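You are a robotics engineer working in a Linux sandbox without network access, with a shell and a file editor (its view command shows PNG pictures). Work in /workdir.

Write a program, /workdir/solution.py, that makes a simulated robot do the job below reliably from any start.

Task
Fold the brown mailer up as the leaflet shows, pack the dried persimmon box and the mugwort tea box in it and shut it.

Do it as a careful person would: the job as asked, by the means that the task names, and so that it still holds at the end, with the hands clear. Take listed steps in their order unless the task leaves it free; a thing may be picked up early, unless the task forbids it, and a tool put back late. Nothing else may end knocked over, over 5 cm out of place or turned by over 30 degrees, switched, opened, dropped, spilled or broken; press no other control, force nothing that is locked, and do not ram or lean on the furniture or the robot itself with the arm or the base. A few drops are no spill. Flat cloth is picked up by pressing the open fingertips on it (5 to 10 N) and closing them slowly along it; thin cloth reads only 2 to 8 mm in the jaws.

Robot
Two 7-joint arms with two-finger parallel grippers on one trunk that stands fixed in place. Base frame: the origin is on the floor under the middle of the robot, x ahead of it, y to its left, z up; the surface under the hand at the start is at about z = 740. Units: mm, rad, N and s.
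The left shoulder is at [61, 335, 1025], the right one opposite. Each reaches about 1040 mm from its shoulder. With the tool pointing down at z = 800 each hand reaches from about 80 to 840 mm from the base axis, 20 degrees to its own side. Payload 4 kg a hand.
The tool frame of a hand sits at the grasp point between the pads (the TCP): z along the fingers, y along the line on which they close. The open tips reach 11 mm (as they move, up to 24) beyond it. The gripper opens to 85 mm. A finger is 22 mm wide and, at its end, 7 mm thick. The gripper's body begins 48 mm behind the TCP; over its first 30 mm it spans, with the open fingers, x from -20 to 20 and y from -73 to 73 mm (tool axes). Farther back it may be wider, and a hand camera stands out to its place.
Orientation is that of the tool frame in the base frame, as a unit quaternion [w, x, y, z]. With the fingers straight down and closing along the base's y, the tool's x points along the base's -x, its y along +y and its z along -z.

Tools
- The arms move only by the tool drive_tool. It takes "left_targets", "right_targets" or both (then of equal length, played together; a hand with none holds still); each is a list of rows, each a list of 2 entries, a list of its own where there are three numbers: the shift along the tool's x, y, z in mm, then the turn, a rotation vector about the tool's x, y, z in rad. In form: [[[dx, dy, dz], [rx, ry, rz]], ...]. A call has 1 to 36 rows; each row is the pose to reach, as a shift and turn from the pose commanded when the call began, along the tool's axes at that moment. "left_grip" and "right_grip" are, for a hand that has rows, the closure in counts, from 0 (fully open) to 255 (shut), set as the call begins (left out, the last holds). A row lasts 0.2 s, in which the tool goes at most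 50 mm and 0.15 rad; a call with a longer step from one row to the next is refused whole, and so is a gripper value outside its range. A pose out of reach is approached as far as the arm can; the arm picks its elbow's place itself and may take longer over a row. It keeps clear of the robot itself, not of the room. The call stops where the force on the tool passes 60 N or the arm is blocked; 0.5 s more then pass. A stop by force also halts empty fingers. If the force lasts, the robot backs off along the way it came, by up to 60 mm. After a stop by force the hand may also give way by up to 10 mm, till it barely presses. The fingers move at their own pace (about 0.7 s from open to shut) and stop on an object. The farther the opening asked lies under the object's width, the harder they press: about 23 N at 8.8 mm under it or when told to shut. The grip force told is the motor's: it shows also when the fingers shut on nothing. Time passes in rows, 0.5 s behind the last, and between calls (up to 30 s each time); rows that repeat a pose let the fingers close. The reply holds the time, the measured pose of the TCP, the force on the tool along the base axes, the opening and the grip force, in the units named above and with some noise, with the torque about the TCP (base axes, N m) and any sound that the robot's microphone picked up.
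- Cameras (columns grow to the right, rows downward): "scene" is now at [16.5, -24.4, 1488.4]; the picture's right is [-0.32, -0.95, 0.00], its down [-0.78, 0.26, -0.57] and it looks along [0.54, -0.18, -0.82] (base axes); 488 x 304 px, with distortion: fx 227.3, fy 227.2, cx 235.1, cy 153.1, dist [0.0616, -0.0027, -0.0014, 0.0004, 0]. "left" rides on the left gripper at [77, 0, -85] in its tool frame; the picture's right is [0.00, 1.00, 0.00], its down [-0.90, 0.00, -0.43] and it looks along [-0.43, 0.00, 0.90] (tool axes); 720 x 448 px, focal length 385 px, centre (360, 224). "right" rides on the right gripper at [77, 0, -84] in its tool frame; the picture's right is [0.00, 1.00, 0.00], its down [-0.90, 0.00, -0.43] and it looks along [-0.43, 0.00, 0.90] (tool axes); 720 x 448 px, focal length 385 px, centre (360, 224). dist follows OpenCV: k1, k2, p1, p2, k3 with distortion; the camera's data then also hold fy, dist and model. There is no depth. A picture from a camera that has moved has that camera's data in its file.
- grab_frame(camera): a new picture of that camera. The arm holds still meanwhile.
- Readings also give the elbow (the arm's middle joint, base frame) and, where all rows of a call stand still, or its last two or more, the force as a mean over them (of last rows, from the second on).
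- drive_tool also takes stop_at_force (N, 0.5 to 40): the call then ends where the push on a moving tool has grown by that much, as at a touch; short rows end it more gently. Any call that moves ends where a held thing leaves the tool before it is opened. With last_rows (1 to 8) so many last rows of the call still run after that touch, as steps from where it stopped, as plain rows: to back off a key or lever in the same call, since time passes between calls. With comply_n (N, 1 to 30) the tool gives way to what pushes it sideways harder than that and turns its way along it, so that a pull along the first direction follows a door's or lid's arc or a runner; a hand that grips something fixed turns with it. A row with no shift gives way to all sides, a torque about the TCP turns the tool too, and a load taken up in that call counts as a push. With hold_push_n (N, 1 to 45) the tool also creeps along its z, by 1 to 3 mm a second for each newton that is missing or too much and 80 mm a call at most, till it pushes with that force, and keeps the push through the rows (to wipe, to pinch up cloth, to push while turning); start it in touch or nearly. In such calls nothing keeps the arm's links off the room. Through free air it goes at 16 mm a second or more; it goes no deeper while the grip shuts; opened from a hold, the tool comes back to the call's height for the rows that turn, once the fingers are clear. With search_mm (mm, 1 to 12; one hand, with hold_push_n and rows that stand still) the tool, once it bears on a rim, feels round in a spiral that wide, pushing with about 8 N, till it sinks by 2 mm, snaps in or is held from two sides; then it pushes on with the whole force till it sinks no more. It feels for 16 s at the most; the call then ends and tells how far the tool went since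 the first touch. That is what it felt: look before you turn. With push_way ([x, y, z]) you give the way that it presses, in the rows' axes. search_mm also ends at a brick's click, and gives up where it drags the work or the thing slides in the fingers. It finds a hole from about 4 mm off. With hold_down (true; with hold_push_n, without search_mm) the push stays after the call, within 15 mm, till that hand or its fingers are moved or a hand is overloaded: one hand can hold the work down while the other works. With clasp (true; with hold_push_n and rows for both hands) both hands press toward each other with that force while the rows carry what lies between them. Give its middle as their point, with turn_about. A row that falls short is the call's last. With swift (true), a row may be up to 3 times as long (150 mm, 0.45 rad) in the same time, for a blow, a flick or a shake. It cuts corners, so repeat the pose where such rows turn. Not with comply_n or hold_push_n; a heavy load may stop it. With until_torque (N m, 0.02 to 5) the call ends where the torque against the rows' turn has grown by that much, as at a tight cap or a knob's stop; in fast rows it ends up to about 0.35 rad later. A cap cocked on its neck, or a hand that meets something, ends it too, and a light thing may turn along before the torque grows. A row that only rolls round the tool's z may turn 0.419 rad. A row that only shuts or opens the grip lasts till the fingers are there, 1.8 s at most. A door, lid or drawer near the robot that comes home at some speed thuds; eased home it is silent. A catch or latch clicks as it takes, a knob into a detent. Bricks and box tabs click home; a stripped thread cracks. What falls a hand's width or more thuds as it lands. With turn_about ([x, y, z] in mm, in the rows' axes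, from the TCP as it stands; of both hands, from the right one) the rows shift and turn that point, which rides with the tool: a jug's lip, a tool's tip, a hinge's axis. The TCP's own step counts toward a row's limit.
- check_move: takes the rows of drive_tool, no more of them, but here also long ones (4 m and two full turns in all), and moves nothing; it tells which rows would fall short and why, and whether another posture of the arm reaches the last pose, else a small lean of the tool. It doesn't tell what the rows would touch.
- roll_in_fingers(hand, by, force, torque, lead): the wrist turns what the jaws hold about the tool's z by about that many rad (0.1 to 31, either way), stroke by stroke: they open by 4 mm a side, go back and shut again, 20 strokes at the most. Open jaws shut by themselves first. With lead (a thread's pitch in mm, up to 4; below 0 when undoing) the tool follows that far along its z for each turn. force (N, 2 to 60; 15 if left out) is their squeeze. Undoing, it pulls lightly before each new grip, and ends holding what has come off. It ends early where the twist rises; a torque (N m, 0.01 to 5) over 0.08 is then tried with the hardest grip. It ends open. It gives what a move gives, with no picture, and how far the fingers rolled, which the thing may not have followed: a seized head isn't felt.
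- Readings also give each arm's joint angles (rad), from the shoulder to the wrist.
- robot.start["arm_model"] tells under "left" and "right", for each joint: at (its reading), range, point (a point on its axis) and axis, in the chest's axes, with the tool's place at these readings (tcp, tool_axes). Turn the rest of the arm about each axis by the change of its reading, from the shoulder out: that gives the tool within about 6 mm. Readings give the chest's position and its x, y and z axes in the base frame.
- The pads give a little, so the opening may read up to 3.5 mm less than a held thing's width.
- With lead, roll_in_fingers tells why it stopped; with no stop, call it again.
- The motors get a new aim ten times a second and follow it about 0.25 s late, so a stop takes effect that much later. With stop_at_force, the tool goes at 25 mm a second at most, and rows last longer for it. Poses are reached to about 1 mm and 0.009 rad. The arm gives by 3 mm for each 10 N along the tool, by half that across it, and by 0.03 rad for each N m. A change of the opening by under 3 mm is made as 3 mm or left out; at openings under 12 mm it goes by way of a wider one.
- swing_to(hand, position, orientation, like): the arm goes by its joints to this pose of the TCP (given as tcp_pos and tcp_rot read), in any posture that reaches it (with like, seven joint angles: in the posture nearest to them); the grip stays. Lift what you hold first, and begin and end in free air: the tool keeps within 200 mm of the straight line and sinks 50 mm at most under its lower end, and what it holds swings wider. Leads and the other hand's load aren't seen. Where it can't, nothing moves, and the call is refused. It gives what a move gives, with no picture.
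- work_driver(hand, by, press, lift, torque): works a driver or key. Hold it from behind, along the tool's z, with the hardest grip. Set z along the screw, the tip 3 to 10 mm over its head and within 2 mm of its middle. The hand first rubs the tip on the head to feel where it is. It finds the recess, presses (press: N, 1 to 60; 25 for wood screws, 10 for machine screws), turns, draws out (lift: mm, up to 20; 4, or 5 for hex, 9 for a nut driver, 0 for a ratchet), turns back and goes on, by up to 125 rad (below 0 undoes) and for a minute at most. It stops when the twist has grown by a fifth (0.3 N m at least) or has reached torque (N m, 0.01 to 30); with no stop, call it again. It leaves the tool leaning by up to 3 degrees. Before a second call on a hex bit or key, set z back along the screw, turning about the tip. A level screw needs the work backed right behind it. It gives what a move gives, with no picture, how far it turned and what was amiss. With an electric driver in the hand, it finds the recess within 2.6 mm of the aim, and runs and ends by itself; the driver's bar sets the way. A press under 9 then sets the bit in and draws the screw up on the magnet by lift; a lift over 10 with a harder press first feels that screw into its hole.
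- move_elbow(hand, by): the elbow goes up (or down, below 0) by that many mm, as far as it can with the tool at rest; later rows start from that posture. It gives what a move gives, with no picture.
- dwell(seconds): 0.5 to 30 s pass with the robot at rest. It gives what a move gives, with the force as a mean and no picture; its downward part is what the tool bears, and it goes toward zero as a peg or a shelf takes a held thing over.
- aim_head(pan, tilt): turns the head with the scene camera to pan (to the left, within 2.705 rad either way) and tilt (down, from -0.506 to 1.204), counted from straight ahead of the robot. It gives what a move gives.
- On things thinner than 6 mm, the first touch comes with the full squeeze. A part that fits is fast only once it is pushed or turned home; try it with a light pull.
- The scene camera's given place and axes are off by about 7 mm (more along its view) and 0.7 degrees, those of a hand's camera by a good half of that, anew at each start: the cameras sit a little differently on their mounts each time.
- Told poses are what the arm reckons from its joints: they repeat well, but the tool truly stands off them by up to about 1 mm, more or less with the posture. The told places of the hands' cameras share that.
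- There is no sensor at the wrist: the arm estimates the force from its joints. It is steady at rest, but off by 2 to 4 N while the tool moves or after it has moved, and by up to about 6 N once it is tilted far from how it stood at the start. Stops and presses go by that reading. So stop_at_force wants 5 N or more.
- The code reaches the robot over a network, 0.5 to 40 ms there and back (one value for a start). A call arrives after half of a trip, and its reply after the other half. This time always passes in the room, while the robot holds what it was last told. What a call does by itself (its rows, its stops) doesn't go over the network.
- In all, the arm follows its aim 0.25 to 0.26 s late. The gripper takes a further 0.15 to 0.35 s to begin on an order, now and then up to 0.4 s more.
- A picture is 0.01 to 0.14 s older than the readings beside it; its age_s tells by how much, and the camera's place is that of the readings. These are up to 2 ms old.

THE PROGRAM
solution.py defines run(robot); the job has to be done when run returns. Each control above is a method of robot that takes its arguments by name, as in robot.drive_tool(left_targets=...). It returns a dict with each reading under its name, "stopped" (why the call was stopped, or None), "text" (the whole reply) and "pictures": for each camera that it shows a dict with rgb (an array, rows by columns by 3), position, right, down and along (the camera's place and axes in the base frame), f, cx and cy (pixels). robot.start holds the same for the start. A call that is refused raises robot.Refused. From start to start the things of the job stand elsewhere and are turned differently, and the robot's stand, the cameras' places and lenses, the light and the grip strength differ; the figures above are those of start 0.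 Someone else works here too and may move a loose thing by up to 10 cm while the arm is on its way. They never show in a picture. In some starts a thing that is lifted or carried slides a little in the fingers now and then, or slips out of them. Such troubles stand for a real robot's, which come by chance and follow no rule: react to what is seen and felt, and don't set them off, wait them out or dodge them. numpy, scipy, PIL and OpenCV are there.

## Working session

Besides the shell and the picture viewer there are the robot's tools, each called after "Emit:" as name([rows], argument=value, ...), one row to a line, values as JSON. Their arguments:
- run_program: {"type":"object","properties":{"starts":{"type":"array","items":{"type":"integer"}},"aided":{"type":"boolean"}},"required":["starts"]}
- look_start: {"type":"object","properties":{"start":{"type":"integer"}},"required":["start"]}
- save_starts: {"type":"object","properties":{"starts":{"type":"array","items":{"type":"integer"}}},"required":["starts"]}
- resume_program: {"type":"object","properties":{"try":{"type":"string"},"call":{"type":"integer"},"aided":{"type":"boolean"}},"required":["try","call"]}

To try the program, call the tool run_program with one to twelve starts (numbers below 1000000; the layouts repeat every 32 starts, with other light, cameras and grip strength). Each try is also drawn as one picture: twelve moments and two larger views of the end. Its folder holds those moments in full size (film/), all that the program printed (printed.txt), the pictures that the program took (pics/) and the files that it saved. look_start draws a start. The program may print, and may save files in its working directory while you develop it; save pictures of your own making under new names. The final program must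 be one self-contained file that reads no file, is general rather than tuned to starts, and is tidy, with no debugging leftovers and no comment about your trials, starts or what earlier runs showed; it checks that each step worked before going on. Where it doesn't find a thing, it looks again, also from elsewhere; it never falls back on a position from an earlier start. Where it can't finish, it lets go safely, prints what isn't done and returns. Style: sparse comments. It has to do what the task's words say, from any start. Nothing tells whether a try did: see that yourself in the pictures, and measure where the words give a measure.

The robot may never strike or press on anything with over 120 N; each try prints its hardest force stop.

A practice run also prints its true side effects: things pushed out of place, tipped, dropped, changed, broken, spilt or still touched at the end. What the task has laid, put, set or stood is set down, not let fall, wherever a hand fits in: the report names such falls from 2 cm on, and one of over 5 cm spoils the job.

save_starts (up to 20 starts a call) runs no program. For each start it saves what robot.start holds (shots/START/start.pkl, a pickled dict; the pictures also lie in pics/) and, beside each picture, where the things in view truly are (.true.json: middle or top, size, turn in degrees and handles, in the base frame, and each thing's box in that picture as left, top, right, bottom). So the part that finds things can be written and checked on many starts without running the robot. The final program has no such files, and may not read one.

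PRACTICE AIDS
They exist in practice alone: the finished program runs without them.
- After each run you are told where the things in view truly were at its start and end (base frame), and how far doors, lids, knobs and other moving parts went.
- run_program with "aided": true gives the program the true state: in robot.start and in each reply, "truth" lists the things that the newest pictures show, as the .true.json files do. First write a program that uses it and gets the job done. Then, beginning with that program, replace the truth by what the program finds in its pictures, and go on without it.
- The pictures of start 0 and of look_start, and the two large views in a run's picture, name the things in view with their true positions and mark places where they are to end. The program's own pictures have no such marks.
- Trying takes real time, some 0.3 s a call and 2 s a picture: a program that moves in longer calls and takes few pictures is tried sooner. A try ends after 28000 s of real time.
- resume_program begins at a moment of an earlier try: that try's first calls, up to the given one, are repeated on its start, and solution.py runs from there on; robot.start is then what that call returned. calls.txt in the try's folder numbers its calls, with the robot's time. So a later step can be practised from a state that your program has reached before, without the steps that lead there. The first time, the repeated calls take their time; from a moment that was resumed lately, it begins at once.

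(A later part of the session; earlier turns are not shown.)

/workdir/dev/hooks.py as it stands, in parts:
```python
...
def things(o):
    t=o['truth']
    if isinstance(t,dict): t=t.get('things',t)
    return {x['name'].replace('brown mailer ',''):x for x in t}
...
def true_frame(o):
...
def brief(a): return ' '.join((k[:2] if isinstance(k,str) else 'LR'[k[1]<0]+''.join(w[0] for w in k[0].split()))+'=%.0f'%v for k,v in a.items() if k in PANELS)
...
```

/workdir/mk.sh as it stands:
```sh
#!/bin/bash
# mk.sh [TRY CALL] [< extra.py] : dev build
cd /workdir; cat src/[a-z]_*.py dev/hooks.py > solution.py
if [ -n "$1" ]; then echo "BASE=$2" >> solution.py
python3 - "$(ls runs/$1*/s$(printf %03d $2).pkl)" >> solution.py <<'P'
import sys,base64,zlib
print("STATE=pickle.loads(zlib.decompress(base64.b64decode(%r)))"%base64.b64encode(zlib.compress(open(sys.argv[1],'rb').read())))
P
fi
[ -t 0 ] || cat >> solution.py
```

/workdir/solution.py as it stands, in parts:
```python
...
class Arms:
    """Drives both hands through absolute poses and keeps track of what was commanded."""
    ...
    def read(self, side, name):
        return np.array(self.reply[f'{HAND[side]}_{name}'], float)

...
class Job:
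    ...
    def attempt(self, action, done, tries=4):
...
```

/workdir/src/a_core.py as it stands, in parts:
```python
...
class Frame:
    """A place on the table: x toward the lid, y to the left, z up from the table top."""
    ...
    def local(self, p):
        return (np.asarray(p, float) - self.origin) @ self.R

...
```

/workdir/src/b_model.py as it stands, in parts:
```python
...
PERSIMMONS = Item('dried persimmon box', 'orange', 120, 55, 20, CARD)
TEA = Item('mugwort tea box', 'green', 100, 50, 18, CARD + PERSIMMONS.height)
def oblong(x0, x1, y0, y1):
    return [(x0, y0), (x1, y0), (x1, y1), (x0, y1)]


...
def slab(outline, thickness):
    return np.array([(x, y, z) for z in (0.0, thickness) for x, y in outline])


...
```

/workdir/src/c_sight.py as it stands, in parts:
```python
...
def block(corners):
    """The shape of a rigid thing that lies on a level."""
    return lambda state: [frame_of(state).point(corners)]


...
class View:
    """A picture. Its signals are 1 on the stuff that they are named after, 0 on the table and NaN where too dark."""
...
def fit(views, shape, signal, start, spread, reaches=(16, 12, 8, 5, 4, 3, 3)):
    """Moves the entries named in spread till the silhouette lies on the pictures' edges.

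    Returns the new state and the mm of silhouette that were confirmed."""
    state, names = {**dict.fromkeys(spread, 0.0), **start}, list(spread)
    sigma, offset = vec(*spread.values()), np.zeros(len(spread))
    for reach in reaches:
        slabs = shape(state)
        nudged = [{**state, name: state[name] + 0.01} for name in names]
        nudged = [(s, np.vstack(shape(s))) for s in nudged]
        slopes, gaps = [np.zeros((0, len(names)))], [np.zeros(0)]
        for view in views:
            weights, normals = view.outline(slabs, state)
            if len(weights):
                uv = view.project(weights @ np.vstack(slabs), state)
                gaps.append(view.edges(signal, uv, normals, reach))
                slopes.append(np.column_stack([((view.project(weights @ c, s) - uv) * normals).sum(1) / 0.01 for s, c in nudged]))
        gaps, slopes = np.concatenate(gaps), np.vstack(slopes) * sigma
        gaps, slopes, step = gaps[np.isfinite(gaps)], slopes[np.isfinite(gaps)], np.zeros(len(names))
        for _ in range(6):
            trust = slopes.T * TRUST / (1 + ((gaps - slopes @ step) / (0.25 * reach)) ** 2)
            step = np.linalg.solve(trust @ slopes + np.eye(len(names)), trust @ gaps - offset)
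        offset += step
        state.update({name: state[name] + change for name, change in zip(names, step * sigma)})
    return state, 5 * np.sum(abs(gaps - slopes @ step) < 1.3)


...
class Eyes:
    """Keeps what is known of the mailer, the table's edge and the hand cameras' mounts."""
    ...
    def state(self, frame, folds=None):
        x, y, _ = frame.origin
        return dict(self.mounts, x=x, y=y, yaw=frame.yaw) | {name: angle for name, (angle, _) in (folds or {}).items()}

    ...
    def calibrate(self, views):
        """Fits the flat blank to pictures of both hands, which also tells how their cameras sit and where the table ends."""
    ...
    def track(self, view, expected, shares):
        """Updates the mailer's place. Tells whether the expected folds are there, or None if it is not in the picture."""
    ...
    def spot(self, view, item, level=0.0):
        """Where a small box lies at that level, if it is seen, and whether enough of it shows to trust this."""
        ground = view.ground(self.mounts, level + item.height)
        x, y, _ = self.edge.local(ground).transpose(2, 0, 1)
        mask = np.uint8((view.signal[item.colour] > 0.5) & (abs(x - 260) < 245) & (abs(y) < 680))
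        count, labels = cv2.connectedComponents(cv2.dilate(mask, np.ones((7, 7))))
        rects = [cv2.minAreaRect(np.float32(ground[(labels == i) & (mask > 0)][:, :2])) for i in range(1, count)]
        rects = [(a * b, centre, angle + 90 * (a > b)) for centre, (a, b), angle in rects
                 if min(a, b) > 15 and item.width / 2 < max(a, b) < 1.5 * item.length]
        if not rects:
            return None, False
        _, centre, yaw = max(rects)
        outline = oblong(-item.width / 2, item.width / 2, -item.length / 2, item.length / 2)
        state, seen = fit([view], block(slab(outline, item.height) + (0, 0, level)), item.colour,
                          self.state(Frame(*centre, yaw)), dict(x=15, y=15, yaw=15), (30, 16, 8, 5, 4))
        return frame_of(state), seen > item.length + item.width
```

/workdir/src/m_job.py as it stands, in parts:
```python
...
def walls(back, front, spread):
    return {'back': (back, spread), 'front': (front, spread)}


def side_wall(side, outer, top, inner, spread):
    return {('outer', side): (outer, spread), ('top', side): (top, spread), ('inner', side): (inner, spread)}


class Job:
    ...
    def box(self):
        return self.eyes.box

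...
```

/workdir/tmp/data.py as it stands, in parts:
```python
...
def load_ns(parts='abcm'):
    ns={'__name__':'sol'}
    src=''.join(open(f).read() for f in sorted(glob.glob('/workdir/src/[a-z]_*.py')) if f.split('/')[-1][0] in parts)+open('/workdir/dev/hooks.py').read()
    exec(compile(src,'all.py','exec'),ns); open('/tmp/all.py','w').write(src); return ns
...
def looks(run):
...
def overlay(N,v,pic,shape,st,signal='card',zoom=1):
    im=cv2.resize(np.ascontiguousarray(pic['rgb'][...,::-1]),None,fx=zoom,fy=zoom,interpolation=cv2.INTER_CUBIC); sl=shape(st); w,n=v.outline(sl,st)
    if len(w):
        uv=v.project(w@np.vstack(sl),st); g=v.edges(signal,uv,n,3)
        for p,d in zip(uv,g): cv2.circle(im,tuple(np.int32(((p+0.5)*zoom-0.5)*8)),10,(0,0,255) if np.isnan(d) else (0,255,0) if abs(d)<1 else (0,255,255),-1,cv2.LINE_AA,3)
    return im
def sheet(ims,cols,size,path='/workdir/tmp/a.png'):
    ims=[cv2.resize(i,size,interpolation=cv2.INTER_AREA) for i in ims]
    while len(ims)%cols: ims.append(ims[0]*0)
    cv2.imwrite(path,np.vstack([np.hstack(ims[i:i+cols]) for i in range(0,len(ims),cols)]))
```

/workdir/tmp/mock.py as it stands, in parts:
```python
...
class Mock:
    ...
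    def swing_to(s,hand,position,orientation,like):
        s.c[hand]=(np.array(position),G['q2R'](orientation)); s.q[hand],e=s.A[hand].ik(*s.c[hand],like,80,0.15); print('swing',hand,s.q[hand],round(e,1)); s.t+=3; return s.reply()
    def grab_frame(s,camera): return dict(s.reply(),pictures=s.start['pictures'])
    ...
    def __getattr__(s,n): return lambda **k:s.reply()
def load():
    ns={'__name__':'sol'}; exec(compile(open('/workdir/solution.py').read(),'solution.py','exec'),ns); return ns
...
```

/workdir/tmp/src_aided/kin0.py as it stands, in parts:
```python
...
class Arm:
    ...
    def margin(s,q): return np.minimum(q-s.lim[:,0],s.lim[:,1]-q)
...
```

```bash
cd /workdir && cat > tmp/v10.py <<'E'
import sys,time,os,copy; sys.path.insert(0,'/workdir/tmp')
from data import *
N=load_ns(); globals().update({k:v for k,v in N.items() if not k.startswith('__')})
np.set_printoptions(precision=1,suppress=True,linewidth=170)
L=[d for d in looks('049_start12') if d['n']<168]+looks('052_start12')
T=true_frame(L[0]); V=[View(d['camera'],d['pic']) for d in L[:4]]
e=Eyes(None); e.box=T; e.calibrate(V)
for d in L:
    if d['n'] in(177,179,188,197,199,201,203,212):
        v=View(d['camera'],d['pic']); it=PERSIMMONS if d['n']<190 else TEA; lev=it.level if d['n'] in(188,212) else 0
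        p,s=e.spot(v,it,lev); t=things(d).get(it.name)
        print(d['n'],p and (p.origin[:2],round(p.yaw)),s,t and (t['centre'],t['yaw']))
class R: start=None
j=Job.__new__(Job); j.eyes=e
steps=[(w,c) for w,a,c in j.steps()]
ex={w:c.args for w,c in steps if isinstance(c,partial) and c.func.__name__=='look'}
order={50:'raise the back wall',57:'raise the front wall',70:'fold the right ears in',90:'fold the left ears in',119:'crease the left wall',135:'lock the left wall',154:'crease the right wall',175:'lock the right wall',229:'fold the right wing',245:'fold the left wing',261:'shut the lid'}
prev={}
for d in L[4:]:
    if d['n'] in(177,179,197,199,201,203): continue
    v=View(d['camera'],d['pic']); F=true_frame(d); E={}; sh=()
    if d['n']<27: e.box=Frame(*d['box'])
    if d['n'] in order: _,E,sh=ex[order[d['n']]]
    if d['n'] in(97,142): s=1 if d['n']==97 else -1; E={('top',s):(2,2),('inner',s):(16,10)}
    if d['n']==109: e.folds.update(walls(92,92,2),lid=(-10,3)); E=side_wall(1,39,3,19,5); sh=(0,.25,.5)
    if d['n']==135: e.folds.update(walls(63,65,5),lid=(-7,3))
    if d['n']==154: e.folds.update(side_wall(-1,39,3,19,5))
    if d['n']==229: e.folds.update({'back':(91,2),'tuck':(80,5)})
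    neg=''
    if E and d['camera'] in prev:
        e2=copy.copy(e); e2.folds=dict(prev[d['camera']][1]); neg=e2.track(prev[d['camera']][0],E,sh); neg=(neg,prev[d['camera']][2],brief({k:x for k,x in e2.angles.items() if k in E}))
    t=time.time(); r=e.track(v,E,sh)
    print(d['n'],d['camera'][0],order.get(d['n'],''),r,np.array([*F.local(e.box.origin)[:2],e.box.yaw-F.yaw]),brief({k:x for k,x in e.angles.items() if k in E}),'| neg',neg,round(time.time()-t,1))
    prev[d['camera']]=(v,dict(e.folds),d['n'])
E
python3 tmp/v10.py
```

```text
177 (array([677.1, 278.1]), 1) True ([678.0, 280.0, 750.0], -89.0)
179 (array([677.2, 277.6]), 1) False ([678.0, 280.0, 750.0], -89.0)
188 (array([516.3,   8.2]), 3) True ([517.0, 9.0, 753.0], -87.0)
197 (array([ 677.1, -375.3]), 179) True ([679.0, -375.0, 749.0], -91.0)
199 (array([ 712.1, -357.7]), 178) True ([723.0, -348.0, 749.0], -93.0)
201 (array([ 736.4, -339.5]), 179) True ([737.0, -339.0, 749.0], -92.0)
203 (array([ 735.8, -339.7]), 178) True ([737.0, -339.0, 749.0], -92.0)
212 (array([517.9,   1.3]), 1) False ([518.0, -9.0, 772.0], -87.0)
14 r  True [-1.3 -0.7  0.2]  | neg  1.0
20 r  True [-0.9 -1.1  0.2]  | neg  1.0
26 r  True [-1.2 -1.   0.1]  | neg  1.0
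50 r raise the back wall True [-1.1 -1.   0.1] ba=75 li=-6 Lw=3 Rw=2 | neg (False, 26, '') 1.1
57 r raise the front wall True [-0.7 -1.9  0. ] fr=78 | neg (False, 50, 'fr=2') 1.2
70 r fold the right ears in True [-1.  -1.5  0.2] ba=61 fr=65 Rfe=89 Rbe=89 | neg (False, 57, 'ba=72 fr=78') 1.0
77 l  True [-0.5 -1.4  0.2]  | neg  0.9
90 l fold the left ears in True [-0.3 -1.4  0.1] ba=63 fr=64 Lfe=89 Lbe=89 | neg (False, 77, 'ba=62 fr=65') 1.5
97 l  True [-0.9 -0.9  0.2] Lt=2 Li=17 | neg (True, 90, 'Lt=1 Li=6') 1.2
109 l  True [ 0.1 -1.9  0.1] Lt=2 Li=18 Lo=38 | neg (False, 97, 'Lt=2 Li=18 Lo=-1') 1.5
119 l crease the left wall True [ 0.3 -0.6  0.1] Lt=52 Li=20 Lo=51 | neg (False, 109, 'Lt=2 Li=18 Lo=38') 1.3
135 r lock the left wall True [-0.1 -1.6 -0.2] ba=88 fr=88 Lt=93 Li=87 Lo=90 | neg (False, 70, 'ba=61 fr=65') 1.3
142 r  True [ 0.3 -1.6 -0.1] Rt=2 Ri=15 | neg (True, 135, 'Rt=1 Ri=3') 1.2
154 r crease the right wall True [ 0.2 -1.9 -0.2] Rt=52 Ri=20 Ro=52 | neg (False, 142, 'Rt=2 Ri=15') 1.3
170 r  True [ 0.4 -1.4 -0.2]  | neg  1.4
175 l lock the right wall True [ 0.5 -1.4  0.2] ba=89 fr=88 Rt=93 Ri=87 Ro=90 | neg (False, 119, 'ba=92 fr=92') 1.5
188 l  True [ 0.1 -1.3  0.2]  | neg  1.4
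195 r  True [ 0.2 -0.9  0. ]  | neg  1.4
212 r  True [ 0.  -0.8 -0. ]  | neg  1.4
229 r fold the right wing True [-0.5 -0.9  0. ] Rw=96 | neg (False, 212, 'Rw=1') 1.4
236 l  True [-0.6 -1.6  0.1]  | neg  1.4
245 l fold the left wing True [-0.6 -2.   0.1] Lw=96 | neg (False, 236, 'Lw=-1') 1.4
261 l shut the lid True [ 0.1 -0.9  0.2] li=89 tu=91 | neg (False, 245, 'li=-6 tu=81') 1.6
262 r  True [-0.3 -0.5  0.1]  | neg  1.3
```

```bash
cd /workdir && cat > tmp/v11.py <<'E'
import sys,time,os,copy; sys.path.insert(0,'/workdir/tmp')
from data import *
N=load_ns(); globals().update({k:v for k,v in N.items() if not k.startswith('__')})
L=[d for d in looks('049_start12') if d['n']<168]+looks('052_start12')
T=true_frame(L[0]); V=[View(d['camera'],d['pic']) for d in L[:4]]
e=Eyes(None); e.box=T; e.calibrate(V); ims=[]
for d in L:
    if d['n'] in(179,188,203,212):
        v=View(d['camera'],d['pic']); it=PERSIMMONS if d['n']<190 else TEA; lev=it.level if d['n'] in(188,212) else 0
        p,s=e.spot(v,it,lev)
        sh=block(slab(oblong(-it.width/2,it.width/2,-it.length/2,it.length/2),it.height)+(0,0,lev))
        ims.append(overlay(N,v,d['pic'],sh,e.state(p),it.colour))
sheet(ims,2,(720,448))
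E
python3 tmp/v11.py
```

```text
(no output)
```

View /workdir/tmp/a.png

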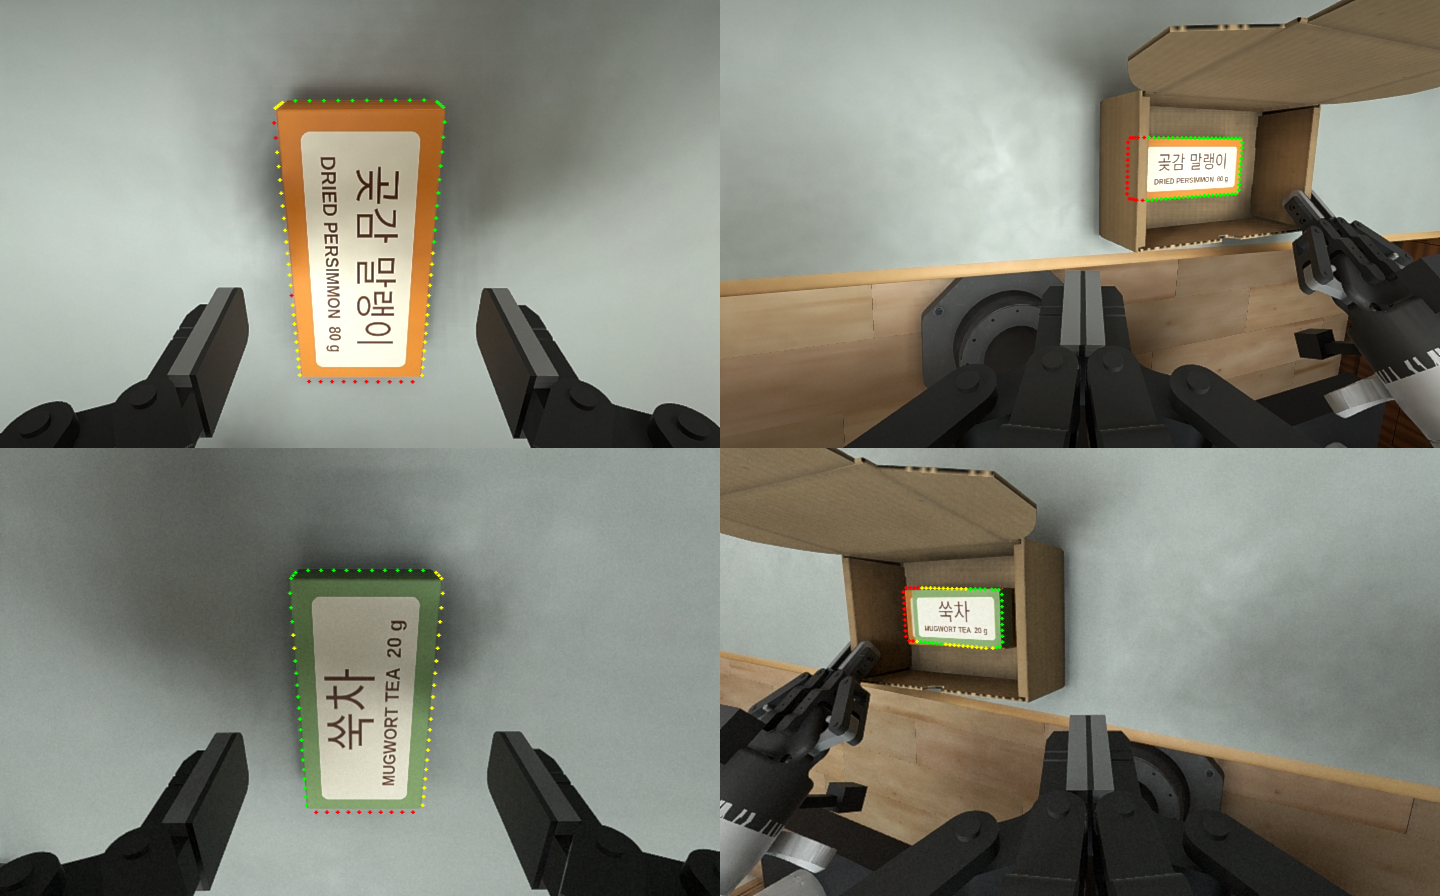

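```bash
cd /workdir && python3 - <<'E'
p='/workdir/src/c_sight.py'; s=open(p).read()
s=s.replace("np.sum(abs(gaps - slopes @ step) < 1.3)","np.sum(abs(gaps - slopes @ step) < 0.43 * reach)").replace("(30, 16, 8, 5, 4))","(30, 16, 10, 7, 7))")
open(p,'w').write(s)
p='/workdir/tmp/mock.py'; s=open(p).read()
s=s[:s.index('def load():')]+'''def simulate(n,upto=99,shift=None,first=0):
    ns={'__name__':'sol'}; src=''.join(open(f'/workdir/src/{f}.py').read() for f in('a_core','b_model','c_sight','m_job'))+open('/workdir/dev/hooks.py').read(); exec(compile(src,'solution.py','exec'),ns)
    m=Mock(n); T=ns['things'](m.start); F=ns['Frame']; Eyes=ns['Eyes']; Arms=ns['Arms']; true=ns['true_frame'](m.start)
    Eyes.view=lambda e,c:None
    def scan(e): e.box=true
    def calibrate(e,v): e.edge=F(470 if T['mugwort tea box']['centre'][0]>700 else 420,0,0); e.mounts={(c,i):0 for c in('left','right') for i in range(9)}
    def spot(e,v,it,level=0):
        if level: return e.box,True
        t=T[it.name]; d=shift if shift and e.folds else (0,0,0); return F(t['centre'][0]+d[0],t['centre'][1]+d[1]*np.sign(t['centre'][1]),t['yaw']+90+d[2]),True
    Eyes.scan,Eyes.calibrate,Eyes.spot=scan,calibrate,spot; Eyes.track=lambda e,v,x,s:e.folds.update(x) or True
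    Arms.grips=lambda *a:True; Arms.lag=lambda *a:np.array([0,0,7.])
    j=ns['Job'](m)
    for i,(w,a,c) in enumerate(j.steps()):
        if i<upto and (i<2 or i>=first): j.attempt(a,c)
    return m
if __name__=='__main__':
    for n in sys.argv[2:]:
        print('start',n); m=simulate(int(n),int(sys.argv[1])); print('calls',m.n,'time',round(m.t))
'''
s=s.replace("print('swing',hand,s.q[hand],round(e,1))","(e>1 or s.A[hand].margin(s.q[hand]).min()<0.2) and print('swing',hand,s.q[hand],round(e,1))")
open(p,'w').write(s)
E
python3 tmp/v10.py | head -8; (time python3 tmp/mock.py 99 12) 2>&1 | tail -20
```

```text
177 (array([677. , 278.2]), 1) True ([678.0, 280.0, 750.0], -89.0)
179 (array([677.5, 277.7]), 1) True ([678.0, 280.0, 750.0], -89.0)
188 (array([516.3,   8.2]), 3) True ([517.0, 9.0, 753.0], -87.0)
197 (array([ 677. , -375.4]), 179) True ([679.0, -375.0, 749.0], -91.0)
199 (array([ 711.9, -357.6]), 177) True ([723.0, -348.0, 749.0], -93.0)
201 (array([ 736.5, -339.6]), 178) True ([737.0, -339.0, 749.0], -92.0)
203 (array([ 736.2, -339.7]), 178) True ([737.0, -339.0, 749.0], -92.0)
212 (array([517.7,   1.2]), 2) True ([518.0, -9.0, 772.0], -87.0)
start 12
calls 246 time 541

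real	0m9.566s
user	0m9.650s
sys	0m0.096s
```

```bash
cd /workdir && (python3 tmp/mock.py 99 $(seq 0 15) > tmp/m1.txt 2>&1 &  python3 tmp/mock.py 99 $(seq 16 31) > tmp/m2.txt 2>&1; wait); cat tmp/m1.txt tmp/m2.txt | grep -v calls | tr '\n' ' ' | sed 's/!!!/\n!!!/g; s/swing/\nswing/g' | cut -c1-260; ./mk.sh </dev/null
```

```text
start 0 start 1 
!!! 182 hold_wall:753 left margin 0.11 joint 4 [449.61 129.8  850.2 ] [ 0.77  0.53 -0.08  2.42  2.09  0.65  0.28] 
!!! 183 hold_wall:755 left margin 0.11 joint 4 [462.61 129.8  810.2 ] [ 0.65  0.69 -0.19  2.41  2.22  0.79  0.18] 
!!! 216 release:702 left margin 0.12 joint 4 [437.89 172.9  904.03] [ 0.1   0.44 -0.52  1.88  0.43  0.9   2.03] start 2 start 3 start 4 
!!! 237 shut_lid:1060 right margin 0.10 joint 4 [ 437.89 -227.9   904.03] [-0.32  0.52 -0.95  1.94  0.67  0.96  1.92] start 5 start 6 start 7 start 8 start 9 start 10 start 11 start 12 start 13 start 14 start 15 start 16 start 17 
!!! 37 raise_front:855 right margin 0.08 joint 4 [353.01 -80.   761.48] [ 0.9   0.89 -0.41  2.44  1.96  1.05 -0.01] 
!!! 38 raise_front:856 right margin 0.10 joint 4 [380.01 -80.   718.48] [ 0.84  1.03 -0.36  2.38  2.11  1.08 -0.06] 
!!! 164 hold_wall:753 right margin 0.09 joint 4 [ 449.61 -144.8   850.2 ] [ 0.23  0.68 -0.77  2.44  1.98  1.03  0.5 ] 
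!!! 165 hold_wall:755 right margin 0.09 joint 4 [ 462.61 -144.8   810.2 ] [ 0.24  0.83 -0.72  2.43  2.12  1.12  0.42] 
!!! 166 hold_wall:756 right margin 0.10 joint 4 [ 462.61 -144.8   810.2 ] [ 0.24  0.83 -0.72  2.43  2.12  1.12  0.42] 
!!! 179 release:701 right margin 0.10 joint 4 [ 462.61 -144.8   810.2 ] [ 0.24  0.83 -0.72  2.43  2.12  1.13  0.42] 
!!! 180 release:702 right margin 0.09 joint 4 [ 437.89 -187.9   904.03] [-0.22  0.57 -0.98  1.89  0.71  1.02  1.8 ] 
!!! 218 hold_wall:753 right margin 0.09 joint 4 [ 449.61 -144.8   850.2 ] [ 0.24  0.67 -0.76  2.44  1.98  1.03  0.5 ] 
!!! 219 hold_wall:755 right margin 0.09 joint 4 [ 462.61 -144.8   810.2 ] [ 0.24  0.83 -0.71  2.43  2.12  1.12  0.41] 
!!! 220 hold_wall:756 right margin 0.10 joint 4 [ 462.61 -144.8   810.2 ] [ 0.24  0.83 -0.71  2.43  2.12  1.12  0.42] 
!!! 236 shut_lid:1059 right margin 0.10 joint 4 [ 462.61 -144.8   810.2 ] [ 0.24  0.83 -0.72  2.43  2.12  1.12  0.42] 
!!! 237 shut_lid:1060 right margin 0.05 joint 4 [ 437.89 -247.9   904.03] [-0.41  0.53 -1.    1.96  0.7   0.97  1.94] start 18 start 19 start 20 start 21 start 22 start 23 
!!! 37 raise_front:855 right margin 0.08 joint 4 [353.01 -80.   761.48] [ 0.9   0.89 -0.41  2.44  1.96  1.05 -0.01] 
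!!! 38 raise_front:856 right margin 0.10 joint 4 [380.01 -80.   718.48] [ 0.84  1.03 -0.36  2.38  2.11  1.08 -0.06] 
!!! 164 hold_wall:753 right margin 0.09 joint 4 [ 449.61 -144.8   850.2 ] [ 0.23  0.68 -0.77  2.44  1.98  1.03  0.5 ] 
!!! 165 hold_wall:755 right margin 0.09 joint 4 [ 462.61 -144.8   810.2 ] [ 0.24  0.83 -0.72  2.43  2.12  1.12  0.42] 
!!! 166 hold_wall:756 right margin 0.10 joint 4 [ 462.61 -144.8   810.2 ] [ 0.24  0.83 -0.72  2.43  2.12  1.12  0.42] 
!!! 179 release:701 right margin 0.10 joint 4 [ 462.61 -144.8   810.2 ] [ 0.24  0.83 -0.72  2.43  2.12  1.13  0.42] 
!!! 180 release:702 right margin 0.09 joint 4 [ 437.89 -187.9   904.03] [-0.22  0.57 -0.98  1.89  0.71  1.02  1.8 ] 
!!! 218 hold_wall:753 right margin 0.09 joint 4 [ 449.61 -144.8   850.2 ] [ 0.24  0.67 -0.76  2.44  1.98  1.03  0.5 ] 
!!! 219 hold_wall:755 right margin 0.09 joint 4 [ 462.61 -144.8   810.2 ] [ 0.24  0.83 -0.71  2.43  2.12  1.12  0.41] 
!!! 220 hold_wall:756 right margin 0.10 joint 4 [ 462.61 -144.8   810.2 ] [ 0.24  0.83 -0.71  2.43  2.12  1.12  0.42] 
!!! 236 shut_lid:1059 right margin 0.10 joint 4 [ 462.61 -144.8   810.2 ] [ 0.24  0.83 -0.72  2.43  2.12  1.12  0.42] 
!!! 237 shut_lid:1060 right margin 0.05 joint 4 [ 437.89 -247.9   904.03] [-0.41  0.53 -1.    1.96  0.7   0.97  1.94] start 24 start 25 
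!!! 182 hold_wall:753 left margin 0.10 joint 4 [449.61 133.8  850.2 ] [ 0.74  0.53 -0.1   2.43  2.1   0.66  0.28] 
!!! 183 hold_wall:755 left margin 0.10 joint 4 [462.61 133.8  810.2 ] [ 0.63  0.69 -0.21  2.41  2.22  0.8   0.18] 
!!! 184 hold_wall:756 left margin 0.12 joint 4 [462.61 133.8  810.2 ] [ 0.61  0.69 -0.23  2.41  2.22  0.81  0.19] 
!!! 215 release:701 left margin 0.12 joint 4 [462.61 133.8  810.2 ] [ 0.56  0.7  -0.3   2.41  2.19  0.85  0.23] 
!!! 216 release:702 left margin 0.11 joint 4 [437.89 176.9  904.03] [ 0.08  0.44 -0.54  1.89  0.44  0.89  2.03] start 26 start 27 start 28 start 29 start 30 start 31 
```

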